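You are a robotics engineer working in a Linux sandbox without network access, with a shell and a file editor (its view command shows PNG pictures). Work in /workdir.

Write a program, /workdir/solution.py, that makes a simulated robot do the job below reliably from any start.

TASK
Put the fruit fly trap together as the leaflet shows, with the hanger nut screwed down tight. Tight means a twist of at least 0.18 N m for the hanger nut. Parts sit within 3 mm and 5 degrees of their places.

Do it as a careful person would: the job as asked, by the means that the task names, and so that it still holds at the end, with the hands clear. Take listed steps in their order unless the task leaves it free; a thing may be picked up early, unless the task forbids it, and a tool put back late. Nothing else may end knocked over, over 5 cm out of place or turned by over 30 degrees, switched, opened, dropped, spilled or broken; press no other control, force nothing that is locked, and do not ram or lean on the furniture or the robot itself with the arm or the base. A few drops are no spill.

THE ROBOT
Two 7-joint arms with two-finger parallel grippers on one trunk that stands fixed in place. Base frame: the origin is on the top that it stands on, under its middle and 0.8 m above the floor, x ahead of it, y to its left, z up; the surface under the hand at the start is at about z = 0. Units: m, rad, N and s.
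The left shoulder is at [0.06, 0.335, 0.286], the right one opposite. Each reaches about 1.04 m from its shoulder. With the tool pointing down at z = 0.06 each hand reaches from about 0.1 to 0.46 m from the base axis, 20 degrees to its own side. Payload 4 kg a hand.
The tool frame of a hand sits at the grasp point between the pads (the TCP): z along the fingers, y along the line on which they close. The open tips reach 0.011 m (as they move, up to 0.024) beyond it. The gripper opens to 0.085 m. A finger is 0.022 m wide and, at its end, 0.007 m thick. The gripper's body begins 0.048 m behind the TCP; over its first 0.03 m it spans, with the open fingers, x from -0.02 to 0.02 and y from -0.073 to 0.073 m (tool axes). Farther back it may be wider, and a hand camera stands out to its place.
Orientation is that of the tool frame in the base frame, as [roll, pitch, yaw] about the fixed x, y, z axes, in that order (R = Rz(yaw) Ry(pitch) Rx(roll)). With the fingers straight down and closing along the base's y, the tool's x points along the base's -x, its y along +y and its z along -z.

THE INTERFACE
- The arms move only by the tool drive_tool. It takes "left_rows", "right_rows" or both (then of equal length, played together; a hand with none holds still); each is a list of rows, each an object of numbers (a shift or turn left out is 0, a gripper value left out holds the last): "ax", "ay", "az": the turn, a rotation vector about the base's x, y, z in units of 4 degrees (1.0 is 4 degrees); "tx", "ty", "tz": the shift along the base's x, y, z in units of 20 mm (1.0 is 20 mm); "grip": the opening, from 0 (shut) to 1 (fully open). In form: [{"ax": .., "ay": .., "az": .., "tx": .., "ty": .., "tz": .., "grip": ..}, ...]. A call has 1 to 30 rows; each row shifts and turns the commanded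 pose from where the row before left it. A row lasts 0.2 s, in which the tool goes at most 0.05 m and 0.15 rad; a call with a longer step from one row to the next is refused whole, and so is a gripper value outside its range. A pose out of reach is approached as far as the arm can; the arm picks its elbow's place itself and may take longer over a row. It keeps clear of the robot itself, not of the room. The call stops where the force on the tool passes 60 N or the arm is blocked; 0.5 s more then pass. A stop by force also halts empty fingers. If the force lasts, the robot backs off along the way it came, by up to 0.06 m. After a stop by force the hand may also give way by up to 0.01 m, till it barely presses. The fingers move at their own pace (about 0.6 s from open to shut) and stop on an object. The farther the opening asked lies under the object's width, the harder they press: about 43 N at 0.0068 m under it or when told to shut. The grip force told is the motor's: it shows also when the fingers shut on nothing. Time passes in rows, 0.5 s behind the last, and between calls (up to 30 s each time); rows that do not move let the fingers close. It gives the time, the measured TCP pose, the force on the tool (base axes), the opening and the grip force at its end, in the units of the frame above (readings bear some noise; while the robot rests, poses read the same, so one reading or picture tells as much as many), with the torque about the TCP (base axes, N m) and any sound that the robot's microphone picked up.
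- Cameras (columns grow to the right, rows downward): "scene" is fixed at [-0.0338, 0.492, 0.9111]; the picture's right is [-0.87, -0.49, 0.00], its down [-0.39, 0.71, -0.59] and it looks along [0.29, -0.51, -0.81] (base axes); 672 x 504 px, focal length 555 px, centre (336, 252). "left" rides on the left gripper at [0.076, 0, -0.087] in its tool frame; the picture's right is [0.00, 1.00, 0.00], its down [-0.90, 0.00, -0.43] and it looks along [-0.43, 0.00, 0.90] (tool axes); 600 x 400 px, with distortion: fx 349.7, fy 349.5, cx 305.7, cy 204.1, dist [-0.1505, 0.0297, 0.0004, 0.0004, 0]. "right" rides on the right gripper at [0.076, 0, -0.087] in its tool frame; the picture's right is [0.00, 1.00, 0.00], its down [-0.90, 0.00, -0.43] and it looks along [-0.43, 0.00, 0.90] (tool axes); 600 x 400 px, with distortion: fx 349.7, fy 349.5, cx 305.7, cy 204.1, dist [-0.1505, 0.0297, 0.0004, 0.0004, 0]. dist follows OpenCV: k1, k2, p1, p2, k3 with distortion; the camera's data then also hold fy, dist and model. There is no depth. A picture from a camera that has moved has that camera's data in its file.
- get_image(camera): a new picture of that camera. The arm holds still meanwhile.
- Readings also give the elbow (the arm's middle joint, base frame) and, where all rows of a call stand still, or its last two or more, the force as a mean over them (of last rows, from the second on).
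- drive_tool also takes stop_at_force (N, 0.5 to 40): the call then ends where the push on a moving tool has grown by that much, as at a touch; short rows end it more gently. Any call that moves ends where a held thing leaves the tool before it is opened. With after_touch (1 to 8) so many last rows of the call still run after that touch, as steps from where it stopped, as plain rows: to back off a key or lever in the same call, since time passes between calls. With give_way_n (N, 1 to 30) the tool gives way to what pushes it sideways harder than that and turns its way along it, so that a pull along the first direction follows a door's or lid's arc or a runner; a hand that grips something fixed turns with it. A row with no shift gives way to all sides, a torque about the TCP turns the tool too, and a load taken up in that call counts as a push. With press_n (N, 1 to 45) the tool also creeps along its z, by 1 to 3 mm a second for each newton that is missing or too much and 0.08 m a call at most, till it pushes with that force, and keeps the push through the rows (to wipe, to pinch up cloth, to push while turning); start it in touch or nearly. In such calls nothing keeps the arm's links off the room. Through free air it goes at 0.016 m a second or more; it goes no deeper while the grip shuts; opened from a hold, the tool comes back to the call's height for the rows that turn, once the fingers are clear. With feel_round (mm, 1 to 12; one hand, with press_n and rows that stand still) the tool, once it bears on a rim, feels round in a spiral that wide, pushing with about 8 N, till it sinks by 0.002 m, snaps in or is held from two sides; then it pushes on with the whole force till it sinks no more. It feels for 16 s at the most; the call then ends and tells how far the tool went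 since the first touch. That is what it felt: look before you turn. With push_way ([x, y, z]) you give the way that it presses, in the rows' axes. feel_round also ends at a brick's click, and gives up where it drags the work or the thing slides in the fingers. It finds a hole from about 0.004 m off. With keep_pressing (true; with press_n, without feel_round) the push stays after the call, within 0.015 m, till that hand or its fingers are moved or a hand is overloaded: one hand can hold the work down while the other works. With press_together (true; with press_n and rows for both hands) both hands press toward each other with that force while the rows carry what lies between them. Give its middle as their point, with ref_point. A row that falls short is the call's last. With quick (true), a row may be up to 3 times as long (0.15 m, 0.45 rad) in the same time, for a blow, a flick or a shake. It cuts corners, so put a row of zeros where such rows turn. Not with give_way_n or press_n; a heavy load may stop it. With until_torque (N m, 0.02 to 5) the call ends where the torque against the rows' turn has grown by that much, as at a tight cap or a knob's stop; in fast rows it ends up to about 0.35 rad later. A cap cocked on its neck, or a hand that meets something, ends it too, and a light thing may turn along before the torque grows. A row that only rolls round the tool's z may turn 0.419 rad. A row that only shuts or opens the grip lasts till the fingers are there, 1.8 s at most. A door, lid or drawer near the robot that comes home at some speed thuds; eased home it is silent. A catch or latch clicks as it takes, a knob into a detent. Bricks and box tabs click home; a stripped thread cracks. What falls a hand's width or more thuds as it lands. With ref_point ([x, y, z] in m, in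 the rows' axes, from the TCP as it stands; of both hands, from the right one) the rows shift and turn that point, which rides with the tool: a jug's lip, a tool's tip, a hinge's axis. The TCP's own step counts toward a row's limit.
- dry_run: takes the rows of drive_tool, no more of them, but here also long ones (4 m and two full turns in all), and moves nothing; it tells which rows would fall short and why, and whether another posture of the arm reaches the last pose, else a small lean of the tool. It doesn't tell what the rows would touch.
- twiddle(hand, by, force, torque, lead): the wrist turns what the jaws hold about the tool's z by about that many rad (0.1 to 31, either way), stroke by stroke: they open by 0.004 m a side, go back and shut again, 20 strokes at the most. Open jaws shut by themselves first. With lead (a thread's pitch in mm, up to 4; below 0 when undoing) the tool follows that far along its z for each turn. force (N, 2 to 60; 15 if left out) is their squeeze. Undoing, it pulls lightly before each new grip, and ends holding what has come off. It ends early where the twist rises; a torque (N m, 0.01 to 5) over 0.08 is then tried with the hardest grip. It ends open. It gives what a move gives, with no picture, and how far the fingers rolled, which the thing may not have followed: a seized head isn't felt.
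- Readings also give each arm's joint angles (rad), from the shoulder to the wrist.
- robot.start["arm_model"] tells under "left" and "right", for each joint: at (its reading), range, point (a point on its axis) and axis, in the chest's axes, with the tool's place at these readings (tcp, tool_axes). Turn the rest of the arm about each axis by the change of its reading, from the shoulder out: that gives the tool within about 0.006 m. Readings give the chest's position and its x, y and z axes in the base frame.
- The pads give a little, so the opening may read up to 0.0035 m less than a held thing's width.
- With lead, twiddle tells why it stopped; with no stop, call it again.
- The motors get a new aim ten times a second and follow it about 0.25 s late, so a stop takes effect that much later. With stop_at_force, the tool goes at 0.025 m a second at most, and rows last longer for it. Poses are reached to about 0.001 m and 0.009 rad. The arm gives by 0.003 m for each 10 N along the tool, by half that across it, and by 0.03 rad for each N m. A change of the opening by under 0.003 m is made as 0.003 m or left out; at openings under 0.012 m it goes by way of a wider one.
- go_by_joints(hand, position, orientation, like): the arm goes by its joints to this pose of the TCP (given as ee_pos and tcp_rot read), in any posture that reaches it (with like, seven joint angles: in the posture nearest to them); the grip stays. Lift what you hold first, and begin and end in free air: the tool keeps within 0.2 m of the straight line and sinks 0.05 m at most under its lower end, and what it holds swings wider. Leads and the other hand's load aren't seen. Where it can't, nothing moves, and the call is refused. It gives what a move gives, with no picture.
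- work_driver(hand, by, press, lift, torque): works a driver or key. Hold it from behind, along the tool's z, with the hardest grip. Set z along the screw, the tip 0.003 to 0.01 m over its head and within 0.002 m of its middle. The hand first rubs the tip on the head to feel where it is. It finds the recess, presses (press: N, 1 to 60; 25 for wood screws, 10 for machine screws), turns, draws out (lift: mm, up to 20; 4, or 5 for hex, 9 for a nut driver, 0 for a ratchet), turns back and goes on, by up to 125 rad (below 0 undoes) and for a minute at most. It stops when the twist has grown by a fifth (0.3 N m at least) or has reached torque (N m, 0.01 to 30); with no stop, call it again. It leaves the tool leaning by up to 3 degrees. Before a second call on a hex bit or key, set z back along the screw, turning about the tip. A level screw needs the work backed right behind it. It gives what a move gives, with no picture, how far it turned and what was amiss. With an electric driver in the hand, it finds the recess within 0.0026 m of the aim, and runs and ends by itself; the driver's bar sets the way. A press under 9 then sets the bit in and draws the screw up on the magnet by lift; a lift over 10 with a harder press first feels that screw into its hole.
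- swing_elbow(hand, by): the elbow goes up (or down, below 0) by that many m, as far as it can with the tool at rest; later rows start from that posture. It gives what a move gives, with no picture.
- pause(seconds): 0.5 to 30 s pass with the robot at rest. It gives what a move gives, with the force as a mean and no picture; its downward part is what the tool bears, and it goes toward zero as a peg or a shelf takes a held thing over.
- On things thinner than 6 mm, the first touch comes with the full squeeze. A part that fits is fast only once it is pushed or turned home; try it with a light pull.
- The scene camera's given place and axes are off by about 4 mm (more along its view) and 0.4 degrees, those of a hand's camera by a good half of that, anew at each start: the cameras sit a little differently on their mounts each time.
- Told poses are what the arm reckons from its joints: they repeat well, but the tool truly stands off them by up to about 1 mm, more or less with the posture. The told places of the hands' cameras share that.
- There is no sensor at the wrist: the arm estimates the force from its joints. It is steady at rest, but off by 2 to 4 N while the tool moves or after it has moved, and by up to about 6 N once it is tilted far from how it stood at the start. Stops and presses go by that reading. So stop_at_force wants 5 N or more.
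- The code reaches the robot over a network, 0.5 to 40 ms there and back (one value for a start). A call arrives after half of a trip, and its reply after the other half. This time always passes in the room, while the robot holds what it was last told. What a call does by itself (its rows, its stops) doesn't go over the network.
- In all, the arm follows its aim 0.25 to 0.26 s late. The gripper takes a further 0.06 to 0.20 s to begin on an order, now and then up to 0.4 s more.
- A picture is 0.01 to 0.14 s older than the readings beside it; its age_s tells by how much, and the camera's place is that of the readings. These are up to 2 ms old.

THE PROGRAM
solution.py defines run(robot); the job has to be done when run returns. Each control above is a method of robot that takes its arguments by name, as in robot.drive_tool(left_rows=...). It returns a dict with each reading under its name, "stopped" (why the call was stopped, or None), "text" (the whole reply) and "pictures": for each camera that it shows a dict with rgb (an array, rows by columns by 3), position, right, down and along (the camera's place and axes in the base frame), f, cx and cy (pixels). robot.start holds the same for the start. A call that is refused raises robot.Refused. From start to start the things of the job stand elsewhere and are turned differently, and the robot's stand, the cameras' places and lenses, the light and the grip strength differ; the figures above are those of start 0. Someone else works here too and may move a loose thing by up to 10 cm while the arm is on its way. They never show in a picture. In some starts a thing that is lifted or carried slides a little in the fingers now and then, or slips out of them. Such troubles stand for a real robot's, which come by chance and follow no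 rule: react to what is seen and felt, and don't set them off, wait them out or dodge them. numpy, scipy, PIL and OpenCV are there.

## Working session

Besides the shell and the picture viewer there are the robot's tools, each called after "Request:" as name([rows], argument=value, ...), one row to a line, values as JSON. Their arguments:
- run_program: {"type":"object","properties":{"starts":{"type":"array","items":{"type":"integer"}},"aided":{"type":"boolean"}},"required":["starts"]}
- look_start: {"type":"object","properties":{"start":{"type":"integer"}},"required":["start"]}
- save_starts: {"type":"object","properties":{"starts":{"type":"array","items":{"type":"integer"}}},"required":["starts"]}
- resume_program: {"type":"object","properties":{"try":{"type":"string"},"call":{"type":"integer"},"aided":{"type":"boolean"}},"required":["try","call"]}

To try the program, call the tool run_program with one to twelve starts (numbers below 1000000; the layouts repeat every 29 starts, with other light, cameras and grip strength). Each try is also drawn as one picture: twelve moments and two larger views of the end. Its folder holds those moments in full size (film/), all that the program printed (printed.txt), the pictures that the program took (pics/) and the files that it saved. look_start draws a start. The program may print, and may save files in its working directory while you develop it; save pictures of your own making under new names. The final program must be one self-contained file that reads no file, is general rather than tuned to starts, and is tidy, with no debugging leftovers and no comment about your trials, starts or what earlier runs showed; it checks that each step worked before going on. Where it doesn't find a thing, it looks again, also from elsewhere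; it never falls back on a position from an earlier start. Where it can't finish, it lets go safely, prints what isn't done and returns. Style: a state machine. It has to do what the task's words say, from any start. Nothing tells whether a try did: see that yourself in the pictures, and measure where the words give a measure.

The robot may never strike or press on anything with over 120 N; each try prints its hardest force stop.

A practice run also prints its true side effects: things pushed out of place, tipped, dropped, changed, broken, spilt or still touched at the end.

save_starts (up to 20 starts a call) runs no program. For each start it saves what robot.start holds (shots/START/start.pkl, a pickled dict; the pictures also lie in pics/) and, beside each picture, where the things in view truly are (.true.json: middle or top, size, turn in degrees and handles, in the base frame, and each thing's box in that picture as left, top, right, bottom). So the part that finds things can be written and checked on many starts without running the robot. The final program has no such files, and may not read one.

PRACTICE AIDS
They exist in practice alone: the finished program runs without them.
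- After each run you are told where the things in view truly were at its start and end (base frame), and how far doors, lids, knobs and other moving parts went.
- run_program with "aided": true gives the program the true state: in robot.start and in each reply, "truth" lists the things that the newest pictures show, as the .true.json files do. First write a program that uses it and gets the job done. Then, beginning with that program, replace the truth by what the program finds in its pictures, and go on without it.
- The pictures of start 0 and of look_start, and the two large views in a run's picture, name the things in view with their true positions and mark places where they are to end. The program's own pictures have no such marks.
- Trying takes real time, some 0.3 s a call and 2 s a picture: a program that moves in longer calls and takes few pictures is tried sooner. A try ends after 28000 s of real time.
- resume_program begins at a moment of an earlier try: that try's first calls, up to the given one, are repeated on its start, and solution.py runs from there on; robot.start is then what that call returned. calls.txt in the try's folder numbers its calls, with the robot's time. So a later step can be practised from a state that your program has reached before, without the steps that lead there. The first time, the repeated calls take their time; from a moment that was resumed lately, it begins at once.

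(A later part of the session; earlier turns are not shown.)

Request:
run_program(starts=[14,3], aided=true)

```text
start 14: the program ran to its end; ended at 1030 s after 542 calls; force stops 0; side effects: none; picture: runs/024_start14/film.png
truly, at the start (base frame, m): strainer disc middle [0.285, -0.195, 0.027], turned -90.0 degrees; lure holder middle [0.33, -0.288, 0.025], turned -90.0 degrees; lure ring middle [0.158, -0.268, 0.015], turned -90.0 degrees; trap sleeve middle [0.285, 0.183, 0.049], turned -90.0 degrees; entry plate middle [0.278, -0.082, 0.031], turned -73.0 degrees; rain shield middle [0.295, 0.318, 0.033], turned -90.0 degrees; hanger nut middle [0.267, 0.423, 0.029], turned 133.0 degrees; pouch top middle [0.519, -0.057, 0.127]; trap leaflet middle [0.483, 0.274, 0.167], turned -91.0 degrees; mycorrhizae pouch middle [0.459, -0.022, 0.054], turned -121.0 degrees; sack top middle [0.704, -0.195, 0.332]; worm castings sack middle [0.643, -0.171, 0.106], turned -125.0 degrees; measuring spoon middle [0.51, 0.106, 0.004], turned -25.0 degrees; trap leaflet stand middle [0.478, 0.275, 0.017], turned -90.0 degrees; trap base middle [0.285, 0.055, 0.094], turned -90.0 degrees; trap work board middle [0.285, 0.055, 0.008], turned -90.0 degrees
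truly, at the end (base frame, m): strainer disc middle [0.284, 0.053, 0.043], turned 135.0 degrees; lure holder middle [0.285, 0.052, 0.065], turned 129.0 degrees; lure ring middle [0.285, 0.052, 0.074], turned -75.0 degrees; trap sleeve middle [0.285, 0.052, 0.079], turned -89.0 degrees; entry plate middle [0.284, 0.053, 0.123], turned -39.0 degrees; rain shield middle [0.295, 0.318, 0.033], turned -90.0 degrees; hanger nut middle [0.265, 0.421, 0.029], turned -136.0 degrees; grow bag rim middle [0.129, 0.636, 0.193]; open grow bag middle [0.129, 0.636, 0.077], turned -90.0 degrees; plant label middle [0.27, -0.565, 0.001], turned -75.0 degrees; ball of twine middle [0.29, -0.73, 0.035], turned -90.0 degrees; potting scoop middle [0.335, -0.42, 0.021], turned -28.0 degrees; blueberry plant middle [0.55, 0.621, 0.26], turned -90.0 degrees; small spray bottle middle [0.27, -0.885, 0.112], turned 110.0 degrees
strainer disc, approach: it is not where it was seen
strainer disc: in place
lure holder: in place
lure ring, approach: it is not where it was seen
lure ring, approach: the left arm fell short of its goal
lure ring, approach: it is not where it was seen
lure ring, approach: no pose of either hand will do
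lure ring, approach: it is not where it was seen
lure ring, set_down: it did not get down to the board
lure ring, approach: it is not where it was seen
lure ring, approach: it is not where it was seen
lure ring: in place
sleeve: in place
entry plate, align: the trap is not to be seen
entry plate, align: the trap is not to be seen
entry plate, inspect: the trap is not to be seen
entry plate, locate: the entry plate is not to be seen
entry plate, locate: the entry plate is not to be seen
entry plate, approach: it is not where it was seen
entry plate, locate: the entry plate is not to be seen
entry plate, locate: the entry plate is not to be seen
entry plate, approach: it is not where it was seen
Not done: entry plate, rain shield, hanger nut.

start 3: the program ran to its end; ended at 758 s after 390 calls; force stops 0; side effects: none; picture: runs/024_start3/film.png
truly, at the start (base frame, m): strainer disc middle [0.19, -0.207, 0.027], turned -127.0 degrees; lure holder middle [0.28, -0.288, 0.025], turned -90.0 degrees; lure ring middle [0.143, -0.067, 0.031], turned -136.0 degrees; trap sleeve middle [0.235, 0.183, 0.049], turned -90.0 degrees; entry plate middle [0.235, -0.075, 0.031], turned -90.0 degrees; rain shield middle [0.245, 0.318, 0.033], turned -90.0 degrees; hanger nut middle [0.158, 0.198, 0.029], turned 64.0 degrees; sack top middle [0.654, -0.195, 0.332]; pouch top middle [0.469, -0.057, 0.127]; trap leaflet middle [0.433, 0.274, 0.167], turned -91.0 degrees; mycorrhizae pouch middle [0.409, -0.022, 0.054], turned -121.0 degrees; worm castings sack middle [0.593, -0.171, 0.106], turned -125.0 degrees; trap base middle [0.235, 0.055, 0.094], turned -90.0 degrees; measuring spoon middle [0.46, 0.106, 0.004], turned -25.0 degrees; trap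 work board middle [0.235, 0.055, 0.008], turned -90.0 degrees; trap leaflet stand middle [0.428, 0.275, 0.017], turned -90.0 degrees
truly, at the end (base frame, m): strainer disc middle [0.233, 0.052, 0.043], turned -143.0 degrees; lure holder middle [0.233, 0.053, 0.065], turned 150.0 degrees; lure ring middle [0.233, 0.053, 0.074], turned -165.0 degrees; trap sleeve middle [0.233, 0.053, 0.079], turned -60.0 degrees; entry plate middle [0.235, -0.075, 0.031], turned -90.0 degrees; rain shield middle [0.245, 0.318, 0.033], turned -90.0 degrees; hanger nut middle [0.16, 0.196, 0.029], turned -26.0 degrees; grow bag rim middle [0.079, 0.636, 0.193]; open grow bag middle [0.079, 0.636, 0.077], turned -90.0 degrees; plant label middle [0.22, -0.565, 0.001], turned -75.0 degrees; ball of twine middle [0.24, -0.73, 0.035], turned -90.0 degrees; blueberry plant middle [0.5, 0.621, 0.26], turned -90.0 degrees; potting scoop middle [0.285, -0.42, 0.021], turned -28.0 degrees; black nursery pot middle [0.483, 0.633, 0.093], turned -38.0 degrees; small spray bottle middle [0.22, -0.885, 0.112], turned 110.0 degrees; trap leaflet middle [0.433, 0.274, 0.167], turned -91.0 degrees
strainer disc: in place
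lure holder: in place
lure ring: in place
sleeve, approach: it does not keep its place
sleeve, align: the trap is not to be seen
sleeve, align: the trap is not to be seen
sleeve, inspect: the trap is not to be seen
sleeve, locate: the sleeve is not to be seen
sleeve, locate: the sleeve is not to be seen
sleeve, locate: the sleeve is not to be seen
sleeve, locate: the sleeve is not to be seen
sleeve, locate: the sleeve is not to be seen
Not done: sleeve, entry plate, rain shield, hanger nut.
```

```bash
cd /workdir; head -1 runs/024_start14/log.txt; head -1 runs/024_start3/log.txt; tail -1 runs/024_start14/log.txt; grep STATE runs/024_start14/log.txt | tail -1;  grep STATE runs/024_start3/log.txt | tail -1; cut -c1-175 runs/024_start3/log.txt | grep -v "go_by" | head -150
```

```text
[  0     0] clock 00:49:19
[  0     0] clock 00:49:19
[542  1030] PRINT Not done: entry plate, rain shield, hanger nut.
[533  1013] STATE approach entry plate right  cost 0.3 cpu 61 real 1186 board [284.8, 55.2]
[357   670] STATE locate sleeve right  cost 0.2 cpu 67 real 763 board 
[  0     0] clock 00:49:19
[  0     0] STATE survey strainer disc left  cost 0.0 cpu 0 real 0 board 
[  5     9]   search v1 base sup 0.76 [235.2, 57.3, 94.0] t0 ERR [0.2, 2.3, -0.0] tilt 0/0
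[ 18    41]   fit calibrate [2, 3, 4, 5] base sup 0.72 [234.9, 55.2, 15.5] d [-0.3, -2.1, -0.0] t0.0 ERR [-0.1, 0.2, -0.0] tilt 0/0 mount [-0.7, -1.7, -1.0] [0.3, -0.6, 0.2]
[ 41    89]   fit calibrate [8, 9, 10, 11] base sup 0.65 [235.7, 56.1, 15.6] d [0.8, 1.0, 0.1] t0.0 ERR [0.7, 1.1, 0.1] tilt 0/0 mount [3.2, -1.5, 2.4] [-2.1, -1.7, -2.9]
[ 47    98]   search v12 entry plate sup 0.85 [235.7, -73.6, 31.7] t0 ERR [0.7, 1.4, 0.7] tilt 0/0
[ 47    98]   search v13 entry plate sup 0.55 [236.7, -73.9, 31.0] t0 ERR [1.7, 1.1, 0.0] tilt 0/0
[ 47    98]   search v6 rain shield sup 0.49 [245.2, 318.0, 33.3] t0 ERR [0.2, 0.0, 0.3] tilt 0/0
[ 47    98]   search v7 rain shield sup 0.62 [245.6, 317.8, 33.7] t0 ERR [0.6, -0.2, 0.7] tilt 0/0
[ 47    98]   search v12 lure holder sup 0.80 [280.5, -287.4, 25.1] t0 ERR [0.5, 0.6, 0.1] tilt 0/0
[ 47    98]   search v13 lure holder sup 0.81 [281.4, -287.3, 25.1] t0 ERR [1.4, 0.7, 0.1] tilt 0/0
[ 47    98]   search v12 lure ring sup 0.72 [143.7, -65.3, 30.3] t0 ERR [0.7, 1.7, -0.7] tilt 0/0
[ 47    98]   search v6 strainer disc sup 0.20 [162.3, 194.6, 35.5] t18 ERR [-27.7, 401.6, 8.5] tilt 18/0
[ 47    98]   search v12 strainer disc sup 0.46 [190.2, -206.2, 27.2] t0 ERR [0.2, 0.8, 0.2] tilt 0/0
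[ 47    98]   search v13 strainer disc sup 0.40 [191.5, -206.5, 26.9] t0 ERR [1.5, 0.5, -0.1] tilt 0/0
[ 47    98]   search v6 sleeve sup 0.73 [235.1, 183.3, 50.0] t0 ERR [0.1, 0.3, 1.0] tilt 0/0
[ 47    98]   search v7 sleeve sup 0.29 [44.2, 324.1, 41.4] t12 ERR [-190.8, 141.1, -7.6] tilt 12/0
[ 47    98]   search v12 sleeve sup 0.37 [236.6, 183.4, 49.0] t0 ERR [1.6, 0.4, -0.0] tilt 0/0
[ 47    98]   search v13 sleeve sup 0.30 [59.8, -239.5, 34.0] t0 ERR [-175.2, -422.5, -15.0] tilt 0/0
[ 47    98]   search v6 hanger nut sup 0.87 [158.6, 198.6, 32.2] t78 ERR [0.6, 0.6, 3.2] tilt 78/90
[ 47    98]   search v7 hanger nut sup 0.63 [89.7, 377.3, 13.4] t78 ERR [-68.3, 179.3, -15.6] tilt 78/90
[ 47    98]   search v12 hanger nut sup 0.41 [66.1, 5.0, 13.5] t90 ERR [-91.9, -193.0, -15.5] tilt 90/90
[ 47    98]   search v13 hanger nut sup 0.42 [299.8, -442.2, 13.6] t90 ERR [141.8, -640.2, -15.4] tilt 90/90
[ 47    98] STATE approach strainer disc right  cost 0.6 cpu 13 real 95 board [235.2, 56.3]
[ 50   115]    drive r  grip [197.9, -208.8, 147.8] h165 F [-2.6, -3.0, 0.5] Tz -0.24 op 0.0852 
[ 51   115]   search v14 entry plate sup 0.77 [235.9, -73.7, 30.1] t0 ERR [0.9, 1.3, -0.9] tilt 0/0
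[ 51   115]   search v14 lure ring sup 0.69 [144.0, -65.9, 29.9] t0 ERR [1.0, 1.1, -1.1] tilt 0/0
[ 51   115]   search v14 strainer disc sup 0.43 [190.5, -205.5, 27.1] t0 ERR [0.5, 1.5, 0.1] tilt 0/0
[ 51   115] STATE grasp strainer disc right 37 cost 0.7 cpu 15 real 110 board 
[ 52   118]    drive r  grip [198.1, -208.4, 147.8] h165 F [-2.1, -1.9, 0.7] Tz -0.14 op 0.0396 
[ 54   123]    drive r {'stop_at_force': 6}  [198.5, -207.7, 47.5] h165 F [-3.0, -0.7, -1.1] Tz 0.06 op 0.0396 
[ 55   123]   fit grasp [15] strainer disc sup 0.48 [190.8, -205.3, 15.1] d [0.3, 0.1, -0.0] t0.1 ERR [0.8, 1.7, 0.1] tilt 0/0 
[ 56   124]    drive r  grip [198.6, -207.7, 47.6] h165 F [-2.8, -0.7, -0.8] Tz 0.06 op 0.0184 
[ 57   126] STATE align strainer disc right 37 cost 0.7 cpu 15 real 120 board 
[ 63   133]   fit measure_held [17] strainer disc sup 0.58 [359.6, 147.2, 232.0] d [1.2, 0.9, -0.2] t0.5 ERR [1.5, 1.2, 0.0] tilt 0/0 
[ 63   133]   fit measure_held [17] strainer disc sup 0.58 [359.6, 147.2, 232.0] d [-0.0, 0.5, -0.0] t0.4 ERR [1.5, 1.2, 0.0] tilt 0/0 
[ 63   133]   fit find_trap [16, 17] base sup 0.73 [235.7, 55.8, 15.9] d [0.1, -0.3, 0.3] t0.0 ERR [0.7, 0.8, 0.4] tilt 0/0 
[ 63   133] STATE thread strainer disc right 37 cost 0.2 cpu 15 real 132 board 
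[ 66   137]   fit measure_held [18] strainer disc sup 0.59 [235.4, 56.3, 180.2] d [-0.1, 0.6, 0.0] t0.2 ERR [1.4, 2.3, 0.2] tilt 0/1 
[ 66   137]   fit measure_held [18] strainer disc sup 0.60 [235.4, 56.3, 180.2] d [0.2, -0.7, -0.2] t0.2 ERR [1.4, 2.3, 0.2] tilt 0/1 
[ 68   141]    drive r {'stop_at_force': 6}  [242.3, 49.8, 184.3] h150 F [-3.9, -0.6, -0.5] Tz -0.18 op 0.0184 
[ 70   147]    drive r {'stop_at_force': 6}  [241.6, 50.0, 76.1] h150 F [-3.7, 0.0, -1.0] Tz -0.02 op 0.0184 
[ 71   149]    drive r {'stop_at_force': 6}  [242.3, 50.3, 67.6] h150 F [-3.5, -0.7, 0.2] Tz -0.18 op 0.0184 
[ 72   150]    drive r  grip [242.3, 50.3, 67.6] h150 F [-3.4, -0.6, 0.4] Tz -0.17 op 0.0404 
[ 72   150] STATE inspect strainer disc right 37 cost 0.2 cpu 16 real 157 board 
[ 77   157]   fit find_trap [19, 20] base sup 0.53 [234.8, 54.9, 16.0] d [-0.9, -0.9, 1.0] t0.0 ERR [0.8, 0.9, 0.5] tilt 0/0 
[ 77   157]   fit inspect [19, 20] strainer disc sup 0.48 [235.0, 54.7, 32.4] d [0.1, -0.2, 1.4] t0.6 ERR [1.0, 0.8, 1.4] tilt 1/0 
[ 77   157]   fit inspect [19, 20] strainer disc sup 0.47 [235.0, 54.7, 32.5] d [0.1, -0.2, -4.5] t0.6 ERR [1.0, 0.8, 1.5] tilt 1/0 
[ 77   157]   fit inspect [19, 20] strainer disc sup 0.36 [234.8, 54.4, 44.2] d [-0.1, -0.5, 1.2] t3.8 ERR [0.8, 1.2, 13.2] tilt 4/0 
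[ 77   157] PRINT strainer disc: in place
[ 77   157] STATE approach lure holder right 37 cost 0.2 cpu 16 real 164 board [235.2, 56.3]
[ 81   174]    drive r  grip [281.6, -279.7, 141.3] h-90 F [0.0, -1.8, 0.4] Tz 0.27 op 0.0852 
[ 82   174]   search v21 lure holder sup 0.85 [280.1, -287.1, 25.4] t0 ERR [0.1, 0.9, 0.4] tilt 0/0
[ 82   174] STATE grasp lure holder right 37 cost 1.8 cpu 18 real 179 board 
[ 83   176]    drive r  grip [281.6, -279.7, 141.3] h-90 F [0.1, -1.8, 0.4] Tz 0.26 op 0.0604 
[ 85   182]    drive r {'stop_at_force': 6}  [280.2, -279.4, 41.9] h-90 F [-0.7, -1.5, 1.2] Tz 0.26 op 0.0604 
[ 86   182]   fit grasp [22] lure holder sup 0.85 [279.6, -287.2, 14.9] d [-0.5, -0.1, -0.5] t0.2 ERR [-0.4, 0.8, -0.1] tilt 0/0 
[ 87   184]    drive r  grip [280.2, -279.3, 42.0] h-90 F [-0.8, -1.5, 1.2] Tz 0.27 op 0.042 
[ 88   185] STATE align lure holder right 37 cost 1.8 cpu 18 real 189 board 
[ 95   206]   fit measure_held [24] lure holder sup 0.79 [357.3, 146.9, 237.2] d [-0.2, 1.8, -1.2] t0.8 ERR [1.3, 2.0, -0.8] tilt 1/0 
[ 95   206]   fit measure_held [24] lure holder sup 0.79 [357.3, 146.9, 237.2] d [-0.4, -0.2, -1.3] t0.8 ERR [1.3, 2.1, -0.8] tilt 1/0 
[ 95   206]   fit find_trap [23, 24] base sup 0.51 [234.9, 54.8, 16.0] d [0.1, -0.1, 1.0] t0.0 ERR [0.9, 0.8, 1.5] tilt 0/0 
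[ 95   206] STATE thread lure holder right 37 cost 0.5 cpu 18 real 220 board 
[ 98   210]   fit measure_held [25] lure holder sup 0.77 [235.3, 54.6, 180.7] d [0.2, 0.2, 0.7] t0.9 ERR [1.4, 2.5, -0.3] tilt 1/1 
[ 98   210]   fit measure_held [25] lure holder sup 0.77 [235.3, 54.6, 180.7] d [0.2, 0.2, 0.7] t0.9 ERR [1.4, 2.5, -0.3] tilt 1/1 
[100   214]    drive r {'stop_at_force': 6}  [241.9, 48.9, 178.7] h150 F [-3.5, -0.5, -1.1] Tz -0.13 op 0.042 
[102   219]    drive r {'stop_at_force': 6}  [241.7, 48.9, 90.8] h150 F [-2.5, -2.0, -1.0] Tz 0.11 op 0.042 
[103   221]    drive r {'stop_at_force': 6}  [241.6, 48.8, 82.1] h150 F [-2.1, -1.2, 0.9] Tz 0.03 op 0.042 stopped in row 7 (right hand): the force on the tool changed by as m
[104   222]    drive r  grip [241.6, 48.8, 82.1] h150 F [-2.3, -1.1, 0.2] Tz 0.03 op 0.06 
[104   222] STATE inspect lure holder right 37 cost 0.5 cpu 18 real 250 board 
[109   228]   fit find_trap [26, 27] base sup 0.52 [234.4, 54.1, 16.2] d [-0.5, -0.6, 1.2] t0.0 ERR [0.4, 1.1, 0.7] tilt 0/0 
[109   228]   fit inspect [26, 27] lure holder sup 0.68 [233.8, 53.8, 56.4] d [-0.6, -0.3, 1.4] t0.9 ERR [0.9, 0.8, 1.4] tilt 1/0 
[109   228]   fit inspect [26, 27] lure holder sup 0.68 [233.8, 53.8, 56.4] d [-0.6, -0.3, -4.6] t0.9 ERR [1.0, 0.8, 1.4] tilt 1/0 
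[109   228]   fit inspect [26, 27] lure holder sup 0.34 [233.8, 53.4, 67.0] d [-0.6, -0.7, -0.0] t1.2 ERR [0.9, 0.6, 12.0] tilt 1/0 
[109   228] PRINT lure holder: in place
[109   228] STATE approach lure ring right 37 cost 0.5 cpu 19 real 257 board [235.2, 56.3]
[112   234]    drive r  grip [152.8, -65.7, 153.5] h-180 F [-2.5, -1.6, -1.3] Tz 0.14 op 0.0848 
[113   234]   search v28 hanger nut sup 0.30 [25.0, 63.8, 18.4] t0 ERR [-135.0, -132.2, -10.6] tilt 0/90
[113   234]   search v28 lure ring sup 0.85 [143.4, -64.9, 30.5] t0 ERR [0.4, 2.1, -0.5] tilt 0/0
[113   234] STATE grasp lure ring right 37 cost 0.5 cpu 20 real 264 board 
[114   236]    drive r  grip [152.9, -65.7, 153.5] h-180 F [-2.5, -1.6, -1.3] Tz 0.13 op 0.048 
[116   242]    drive r {'stop_at_force': 6}  [152.4, -65.3, 54.5] h180 F [-2.3, -1.6, 0.1] Tz 0.06 op 0.048 
[117   242]   fit grasp [29] lure ring sup 0.67 [143.5, -64.5, 14.3] d [0.0, 0.4, -0.3] t0.2 ERR [0.5, 2.5, -0.7] tilt 0/0 
[118   243]    drive r  grip [153.1, -64.5, 54.7] h180 F [-2.6, -1.4, 0.0] Tz 0.13 op 0.0288 
[119   244] STATE align lure ring right 37 cost 0.5 cpu 20 real 274 board 
[125   250]   fit measure_held [31] lure ring sup 0.57 [355.9, 146.5, 224.9] d [0.1, 1.7, -0.2] t1.3 ERR [0.3, 2.4, -0.1] tilt 1/0 
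[125   250]   fit measure_held [31] lure ring sup 0.52 [356.3, 146.7, 224.9] d [-0.5, 0.2, -0.1] t1.0 ERR [0.5, 2.5, -0.1] tilt 1/0 
[125   250]   fit find_trap [30, 31] base sup 0.51 [234.5, 54.1, 16.2] d [0.1, -0.0, 1.2] t0.0 ERR [0.5, 1.1, 1.7] tilt 0/0 
[125   250] STATE thread lure ring right 37 cost 0.3 cpu 21 real 285 board 
[128   254]   fit measure_held [32] lure ring sup 0.46 [234.1, 54.2, 180.4] d [0.2, 0.7, 0.7] t1.0 ERR [1.3, 3.0, 1.4] tilt 1/2 
[128   254]   fit measure_held [32] lure ring sup 0.46 [234.1, 54.2, 180.4] d [0.2, 0.7, 0.7] t1.0 ERR [1.3, 3.0, 1.4] tilt 1/2 
[130   257]    drive r {'stop_at_force': 6}  [241.9, 47.9, 212.5] h150 F [-1.9, -2.5, 1.4] Tz 0.08 op 0.0288 stopped in row 5 (right hand): the force on the tool changed by as
[133   260]    drive r {'stop_at_force': 6}  [243.3, 47.8, 212.7] h150 F [-3.2, -0.8, -0.2] Tz -0.08 op 0.0288 stopped in row 5 (right hand): the force on the tool changed by 
[136   265]    drive r {'stop_at_force': 6}  [241.4, 49.9, 190.9] h150 F [-2.7, -1.3, -0.8] Tz -0.01 op 0.0288 
[138   270]    drive r {'stop_at_force': 6}  [241.5, 49.5, 112.0] h150 F [-0.8, -0.4, -0.7] Tz 0.09 op 0.0288 
[139   271]    drive r {'stop_at_force': 6}  [241.4, 49.5, 104.1] h150 F [-2.9, -0.1, -1.2] Tz 0.19 op 0.0288 
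[140   272]    drive r  grip [241.4, 49.5, 104.2] h150 F [-3.1, -0.1, -0.9] Tz 0.18 op 0.048 
[140   272] STATE inspect lure ring right 37 cost 0.3 cpu 21 real 325 board 
[145   279]   fit find_trap [33, 34] base sup 0.52 [234.4, 54.1, 15.9] d [-0.1, 0.0, 0.9] t0.0 ERR [0.4, 1.1, 0.4] tilt 0/0 
[145   279]   fit inspect [33, 34] lure ring sup 0.53 [234.6, 53.8, 57.7] d [0.2, -0.4, -0.3] t1.2 ERR [0.5, 1.1, -0.3] tilt 1/0 
[145   279]   fit inspect [33, 34] lure ring sup 0.53 [234.6, 53.7, 57.8] d [0.2, -0.5, -6.2] t1.3 ERR [0.5, 1.0, -0.2] tilt 1/0 
[145   279]   fit inspect [33, 34] lure ring sup 0.40 [235.2, 53.5, 70.5] d [0.8, -0.6, 0.5] t3.1 ERR [0.3, 0.5, 12.4] tilt 3/0 
[145   279] PRINT lure ring: in place
[145   279] STATE approach sleeve right 37 cost 0.3 cpu 21 real 331 board [235.2, 56.3]
[148   285]    drive r  grip [262.0, 218.4, 188.0] h150 F [-1.2, 0.4, -0.6] Tz 0.04 op 0.0852 
[149   285]   search v35 rain shield sup 0.52 [246.2, 319.4, 33.0] t0 ERR [1.2, 1.4, -0.0] tilt 0/0
[149   285]   search v35 hanger nut sup 0.80 [163.4, 199.6, 34.6] t79 ERR [3.4, 3.6, 5.6] tilt 79/90
[149   285]   search v35 sleeve sup 0.60 [236.2, 185.0, 49.7] t0 ERR [1.2, 2.0, 0.7] tilt 0/0
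[153   291]    drive r  grip [219.3, 144.2, 188.3] h150 F [-4.0, -1.2, 0.3] Tz 0.01 op 0.0852 
[154   291]   search v36 rain shield sup 0.63 [246.5, 319.7, 32.0] t0 ERR [1.5, 1.7, -1.0] tilt 0/0
[154   291]   search v36 hanger nut sup 0.47 [172.2, 206.9, 28.7] t90 ERR [12.2, 10.9, -0.3] tilt 90/90
[154   291]   search v36 sleeve sup 0.52 [236.1, 184.3, 49.4] t0 ERR [1.1, 1.3, 0.4] tilt 0/0
[158   298]    drive r  grip [262.8, 219.1, 187.7] h150 F [-1.9, -0.7, 0.0] Tz 0.05 op 0.0852 
[159   298]   search v37 rain shield sup 0.51 [246.1, 319.4, 32.9] t0 ERR [1.1, 1.4, -0.1] tilt 0/0
[159   298]   search v37 hanger nut sup 0.79 [163.4, 199.7, 34.6] t80 ERR [3.4, 3.7, 5.6] tilt 80/90
[159   298]   search v37 sleeve sup 0.59 [236.1, 185.0, 49.8] t0 ERR [1.1, 2.0, 0.8] tilt 0/0
[163   304]    drive r  grip [219.4, 144.2, 188.4] h150 F [-3.2, -1.3, -0.4] Tz -0.03 op 0.0852 
[164   304]   search v38 rain shield sup 0.61 [246.4, 319.9, 32.0] t0 ERR [1.4, 1.9, -1.0] tilt 0/0
[164   304]   search v38 hanger nut sup 0.46 [171.4, 207.2, 28.6] t90 ERR [11.4, 11.2, -0.4] tilt 90/90
[164   304]   search v38 sleeve sup 0.51 [236.0, 184.6, 49.3] t0 ERR [1.0, 1.6, 0.3] tilt 0/0
[168   310]    drive r  grip [262.6, 219.2, 187.4] h150 F [-3.6, 0.2, -1.9] Tz 0.08 op 0.0852 
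[169   310]   search v39 rain shield sup 0.53 [246.1, 319.3, 32.9] t0 ERR [1.1, 1.3, -0.1] tilt 0/0
[169   310]   search v39 hanger nut sup 0.79 [163.6, 199.8, 35.0] t80 ERR [3.6, 3.8, 6.0] tilt 80/90
[169   310]   search v39 sleeve sup 0.60 [236.1, 185.0, 49.7] t0 ERR [1.1, 2.0, 0.7] tilt 0/0
[169   310] PRINT sleeve, approach: it does not keep its place
[169   310] STATE recover sleeve right 22 cost 0.3 cpu 29 real 367 board 
[171   313] STATE locate sleeve right 22 cost 0.3 cpu 29 real 369 board 
[174   316]   search v40 sleeve sup 0.59 [235.7, 183.9, 49.3] t0 ERR [0.7, 0.9, 0.3] tilt 0/0
[174   316] STATE approach sleeve right  cost 0.3 cpu 29 real 372 board [235.2, 56.3]
[177   321]    drive r  grip [219.1, 143.0, 188.1] h150 F [-1.4, -1.6, -1.3] Tz -0.23 op 0.0852 
[178   321]   search v41 rain shield sup 0.59 [246.7, 319.8, 32.0] t0 ERR [1.7, 1.8, -1.0] tilt 0/0
[178   321]   search v41 hanger nut sup 0.60 [171.3, 191.5, 28.7] t90 ERR [11.3, -4.5, -0.3] tilt 90/90
[178   321]   search v41 sleeve sup 0.50 [236.2, 184.5, 49.4] t0 ERR [1.2, 1.5, 0.4] tilt 0/0
[178   321] STATE grasp sleeve right 22 cost 0.3 cpu 32 real 378 board 
[179   324]    drive r  grip [219.1, 143.1, 188.0] h150 F [-1.4, -1.6, -1.2] Tz -0.22 op 0.022 
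[181   330]    drive r {'stop_at_force': 6}  [219.1, 143.3, 87.7] h150 F [-2.6, -1.8, -1.5] Tz -0.08 op 0.022 
[182   330]   fit grasp [42] sleeve sup 0.59 [236.2, 184.7, 15.0] d [-0.1, 0.1, -0.4] t0.3 ERR [1.3, 1.8, 0.0] tilt 0/0 
[183   331]    drive r  grip [219.9, 144.1, 88.0] h150 F [-2.3, -1.4, -0.4] Tz -0.11 op 0.0052 
[184   332] STATE align sleeve right 22 cost 0.3 cpu 32 real 388 board 
[189   337]   fit measure_held [44] sleeve sup 0.59 [199.7, -31.7, 193.5] d [0.6, 1.3, 1.0] t1.1 ERR [0.6, 1.7, 0.5] tilt 1/1 
[189   337]   fit measure_held [44] sleeve sup 0.59 [199.7, -31.6, 193.4] d [-0.0, 0.3, 0.9] t1.1 ERR [0.6, 1.7, 0.4] tilt 1/1 
[189   337]   fit find_trap [43, 44] base sup 0.44 [234.1, 54.4, 16.0] d [-0.2, 0.2, 1.0] t0.0 ERR [0.1, 1.4, 0.5] tilt 0/0 
[189   337]   fit find_trap [43, 44] base sup 0.44 [234.1, 54.4, 16.0] d [-0.2, 0.2, 1.0] t0.0 ERR [0.1, 1.4, 0.5] tilt 0/0 
[189   337] PRINT sleeve, align: the trap is not to be seen
[189   337] STATE recover sleeve right 22 cost 0.1 cpu 33 real 397 board 
[190   339] STATE set_down sleeve right 22 cost 0.1 cpu 33 real 399 board 
[191   339]   fit measure_held [45] sleeve sup 0.62 [200.0, -31.1, 193.7] d [0.2, 0.1, 0.2] t1.3 ERR [0.8, 2.1, 0.7] tilt 1/1 
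[191   339]   fit measure_held [45] sleeve sup 0.62 [200.0, -31.1, 193.7] d [0.2, 0.1, 0.2] t1.3 ERR [0.8, 2.1, 0.7] tilt 1/1 
[194   344]   fit measure_held [46] sleeve sup 0.58 [259.7, 180.5, 113.5] d [0.2, 0.0, -0.6] t0.2 ERR [1.7, 1.6, 0.5] tilt 0/0 
[194   344]   fit measure_held [46] sleeve sup 0.58 [259.7, 180.5, 113.5] d [0.2, 0.0, -0.6] t0.2 ERR [1.7, 1.6, 0.5] tilt 0/0 
```

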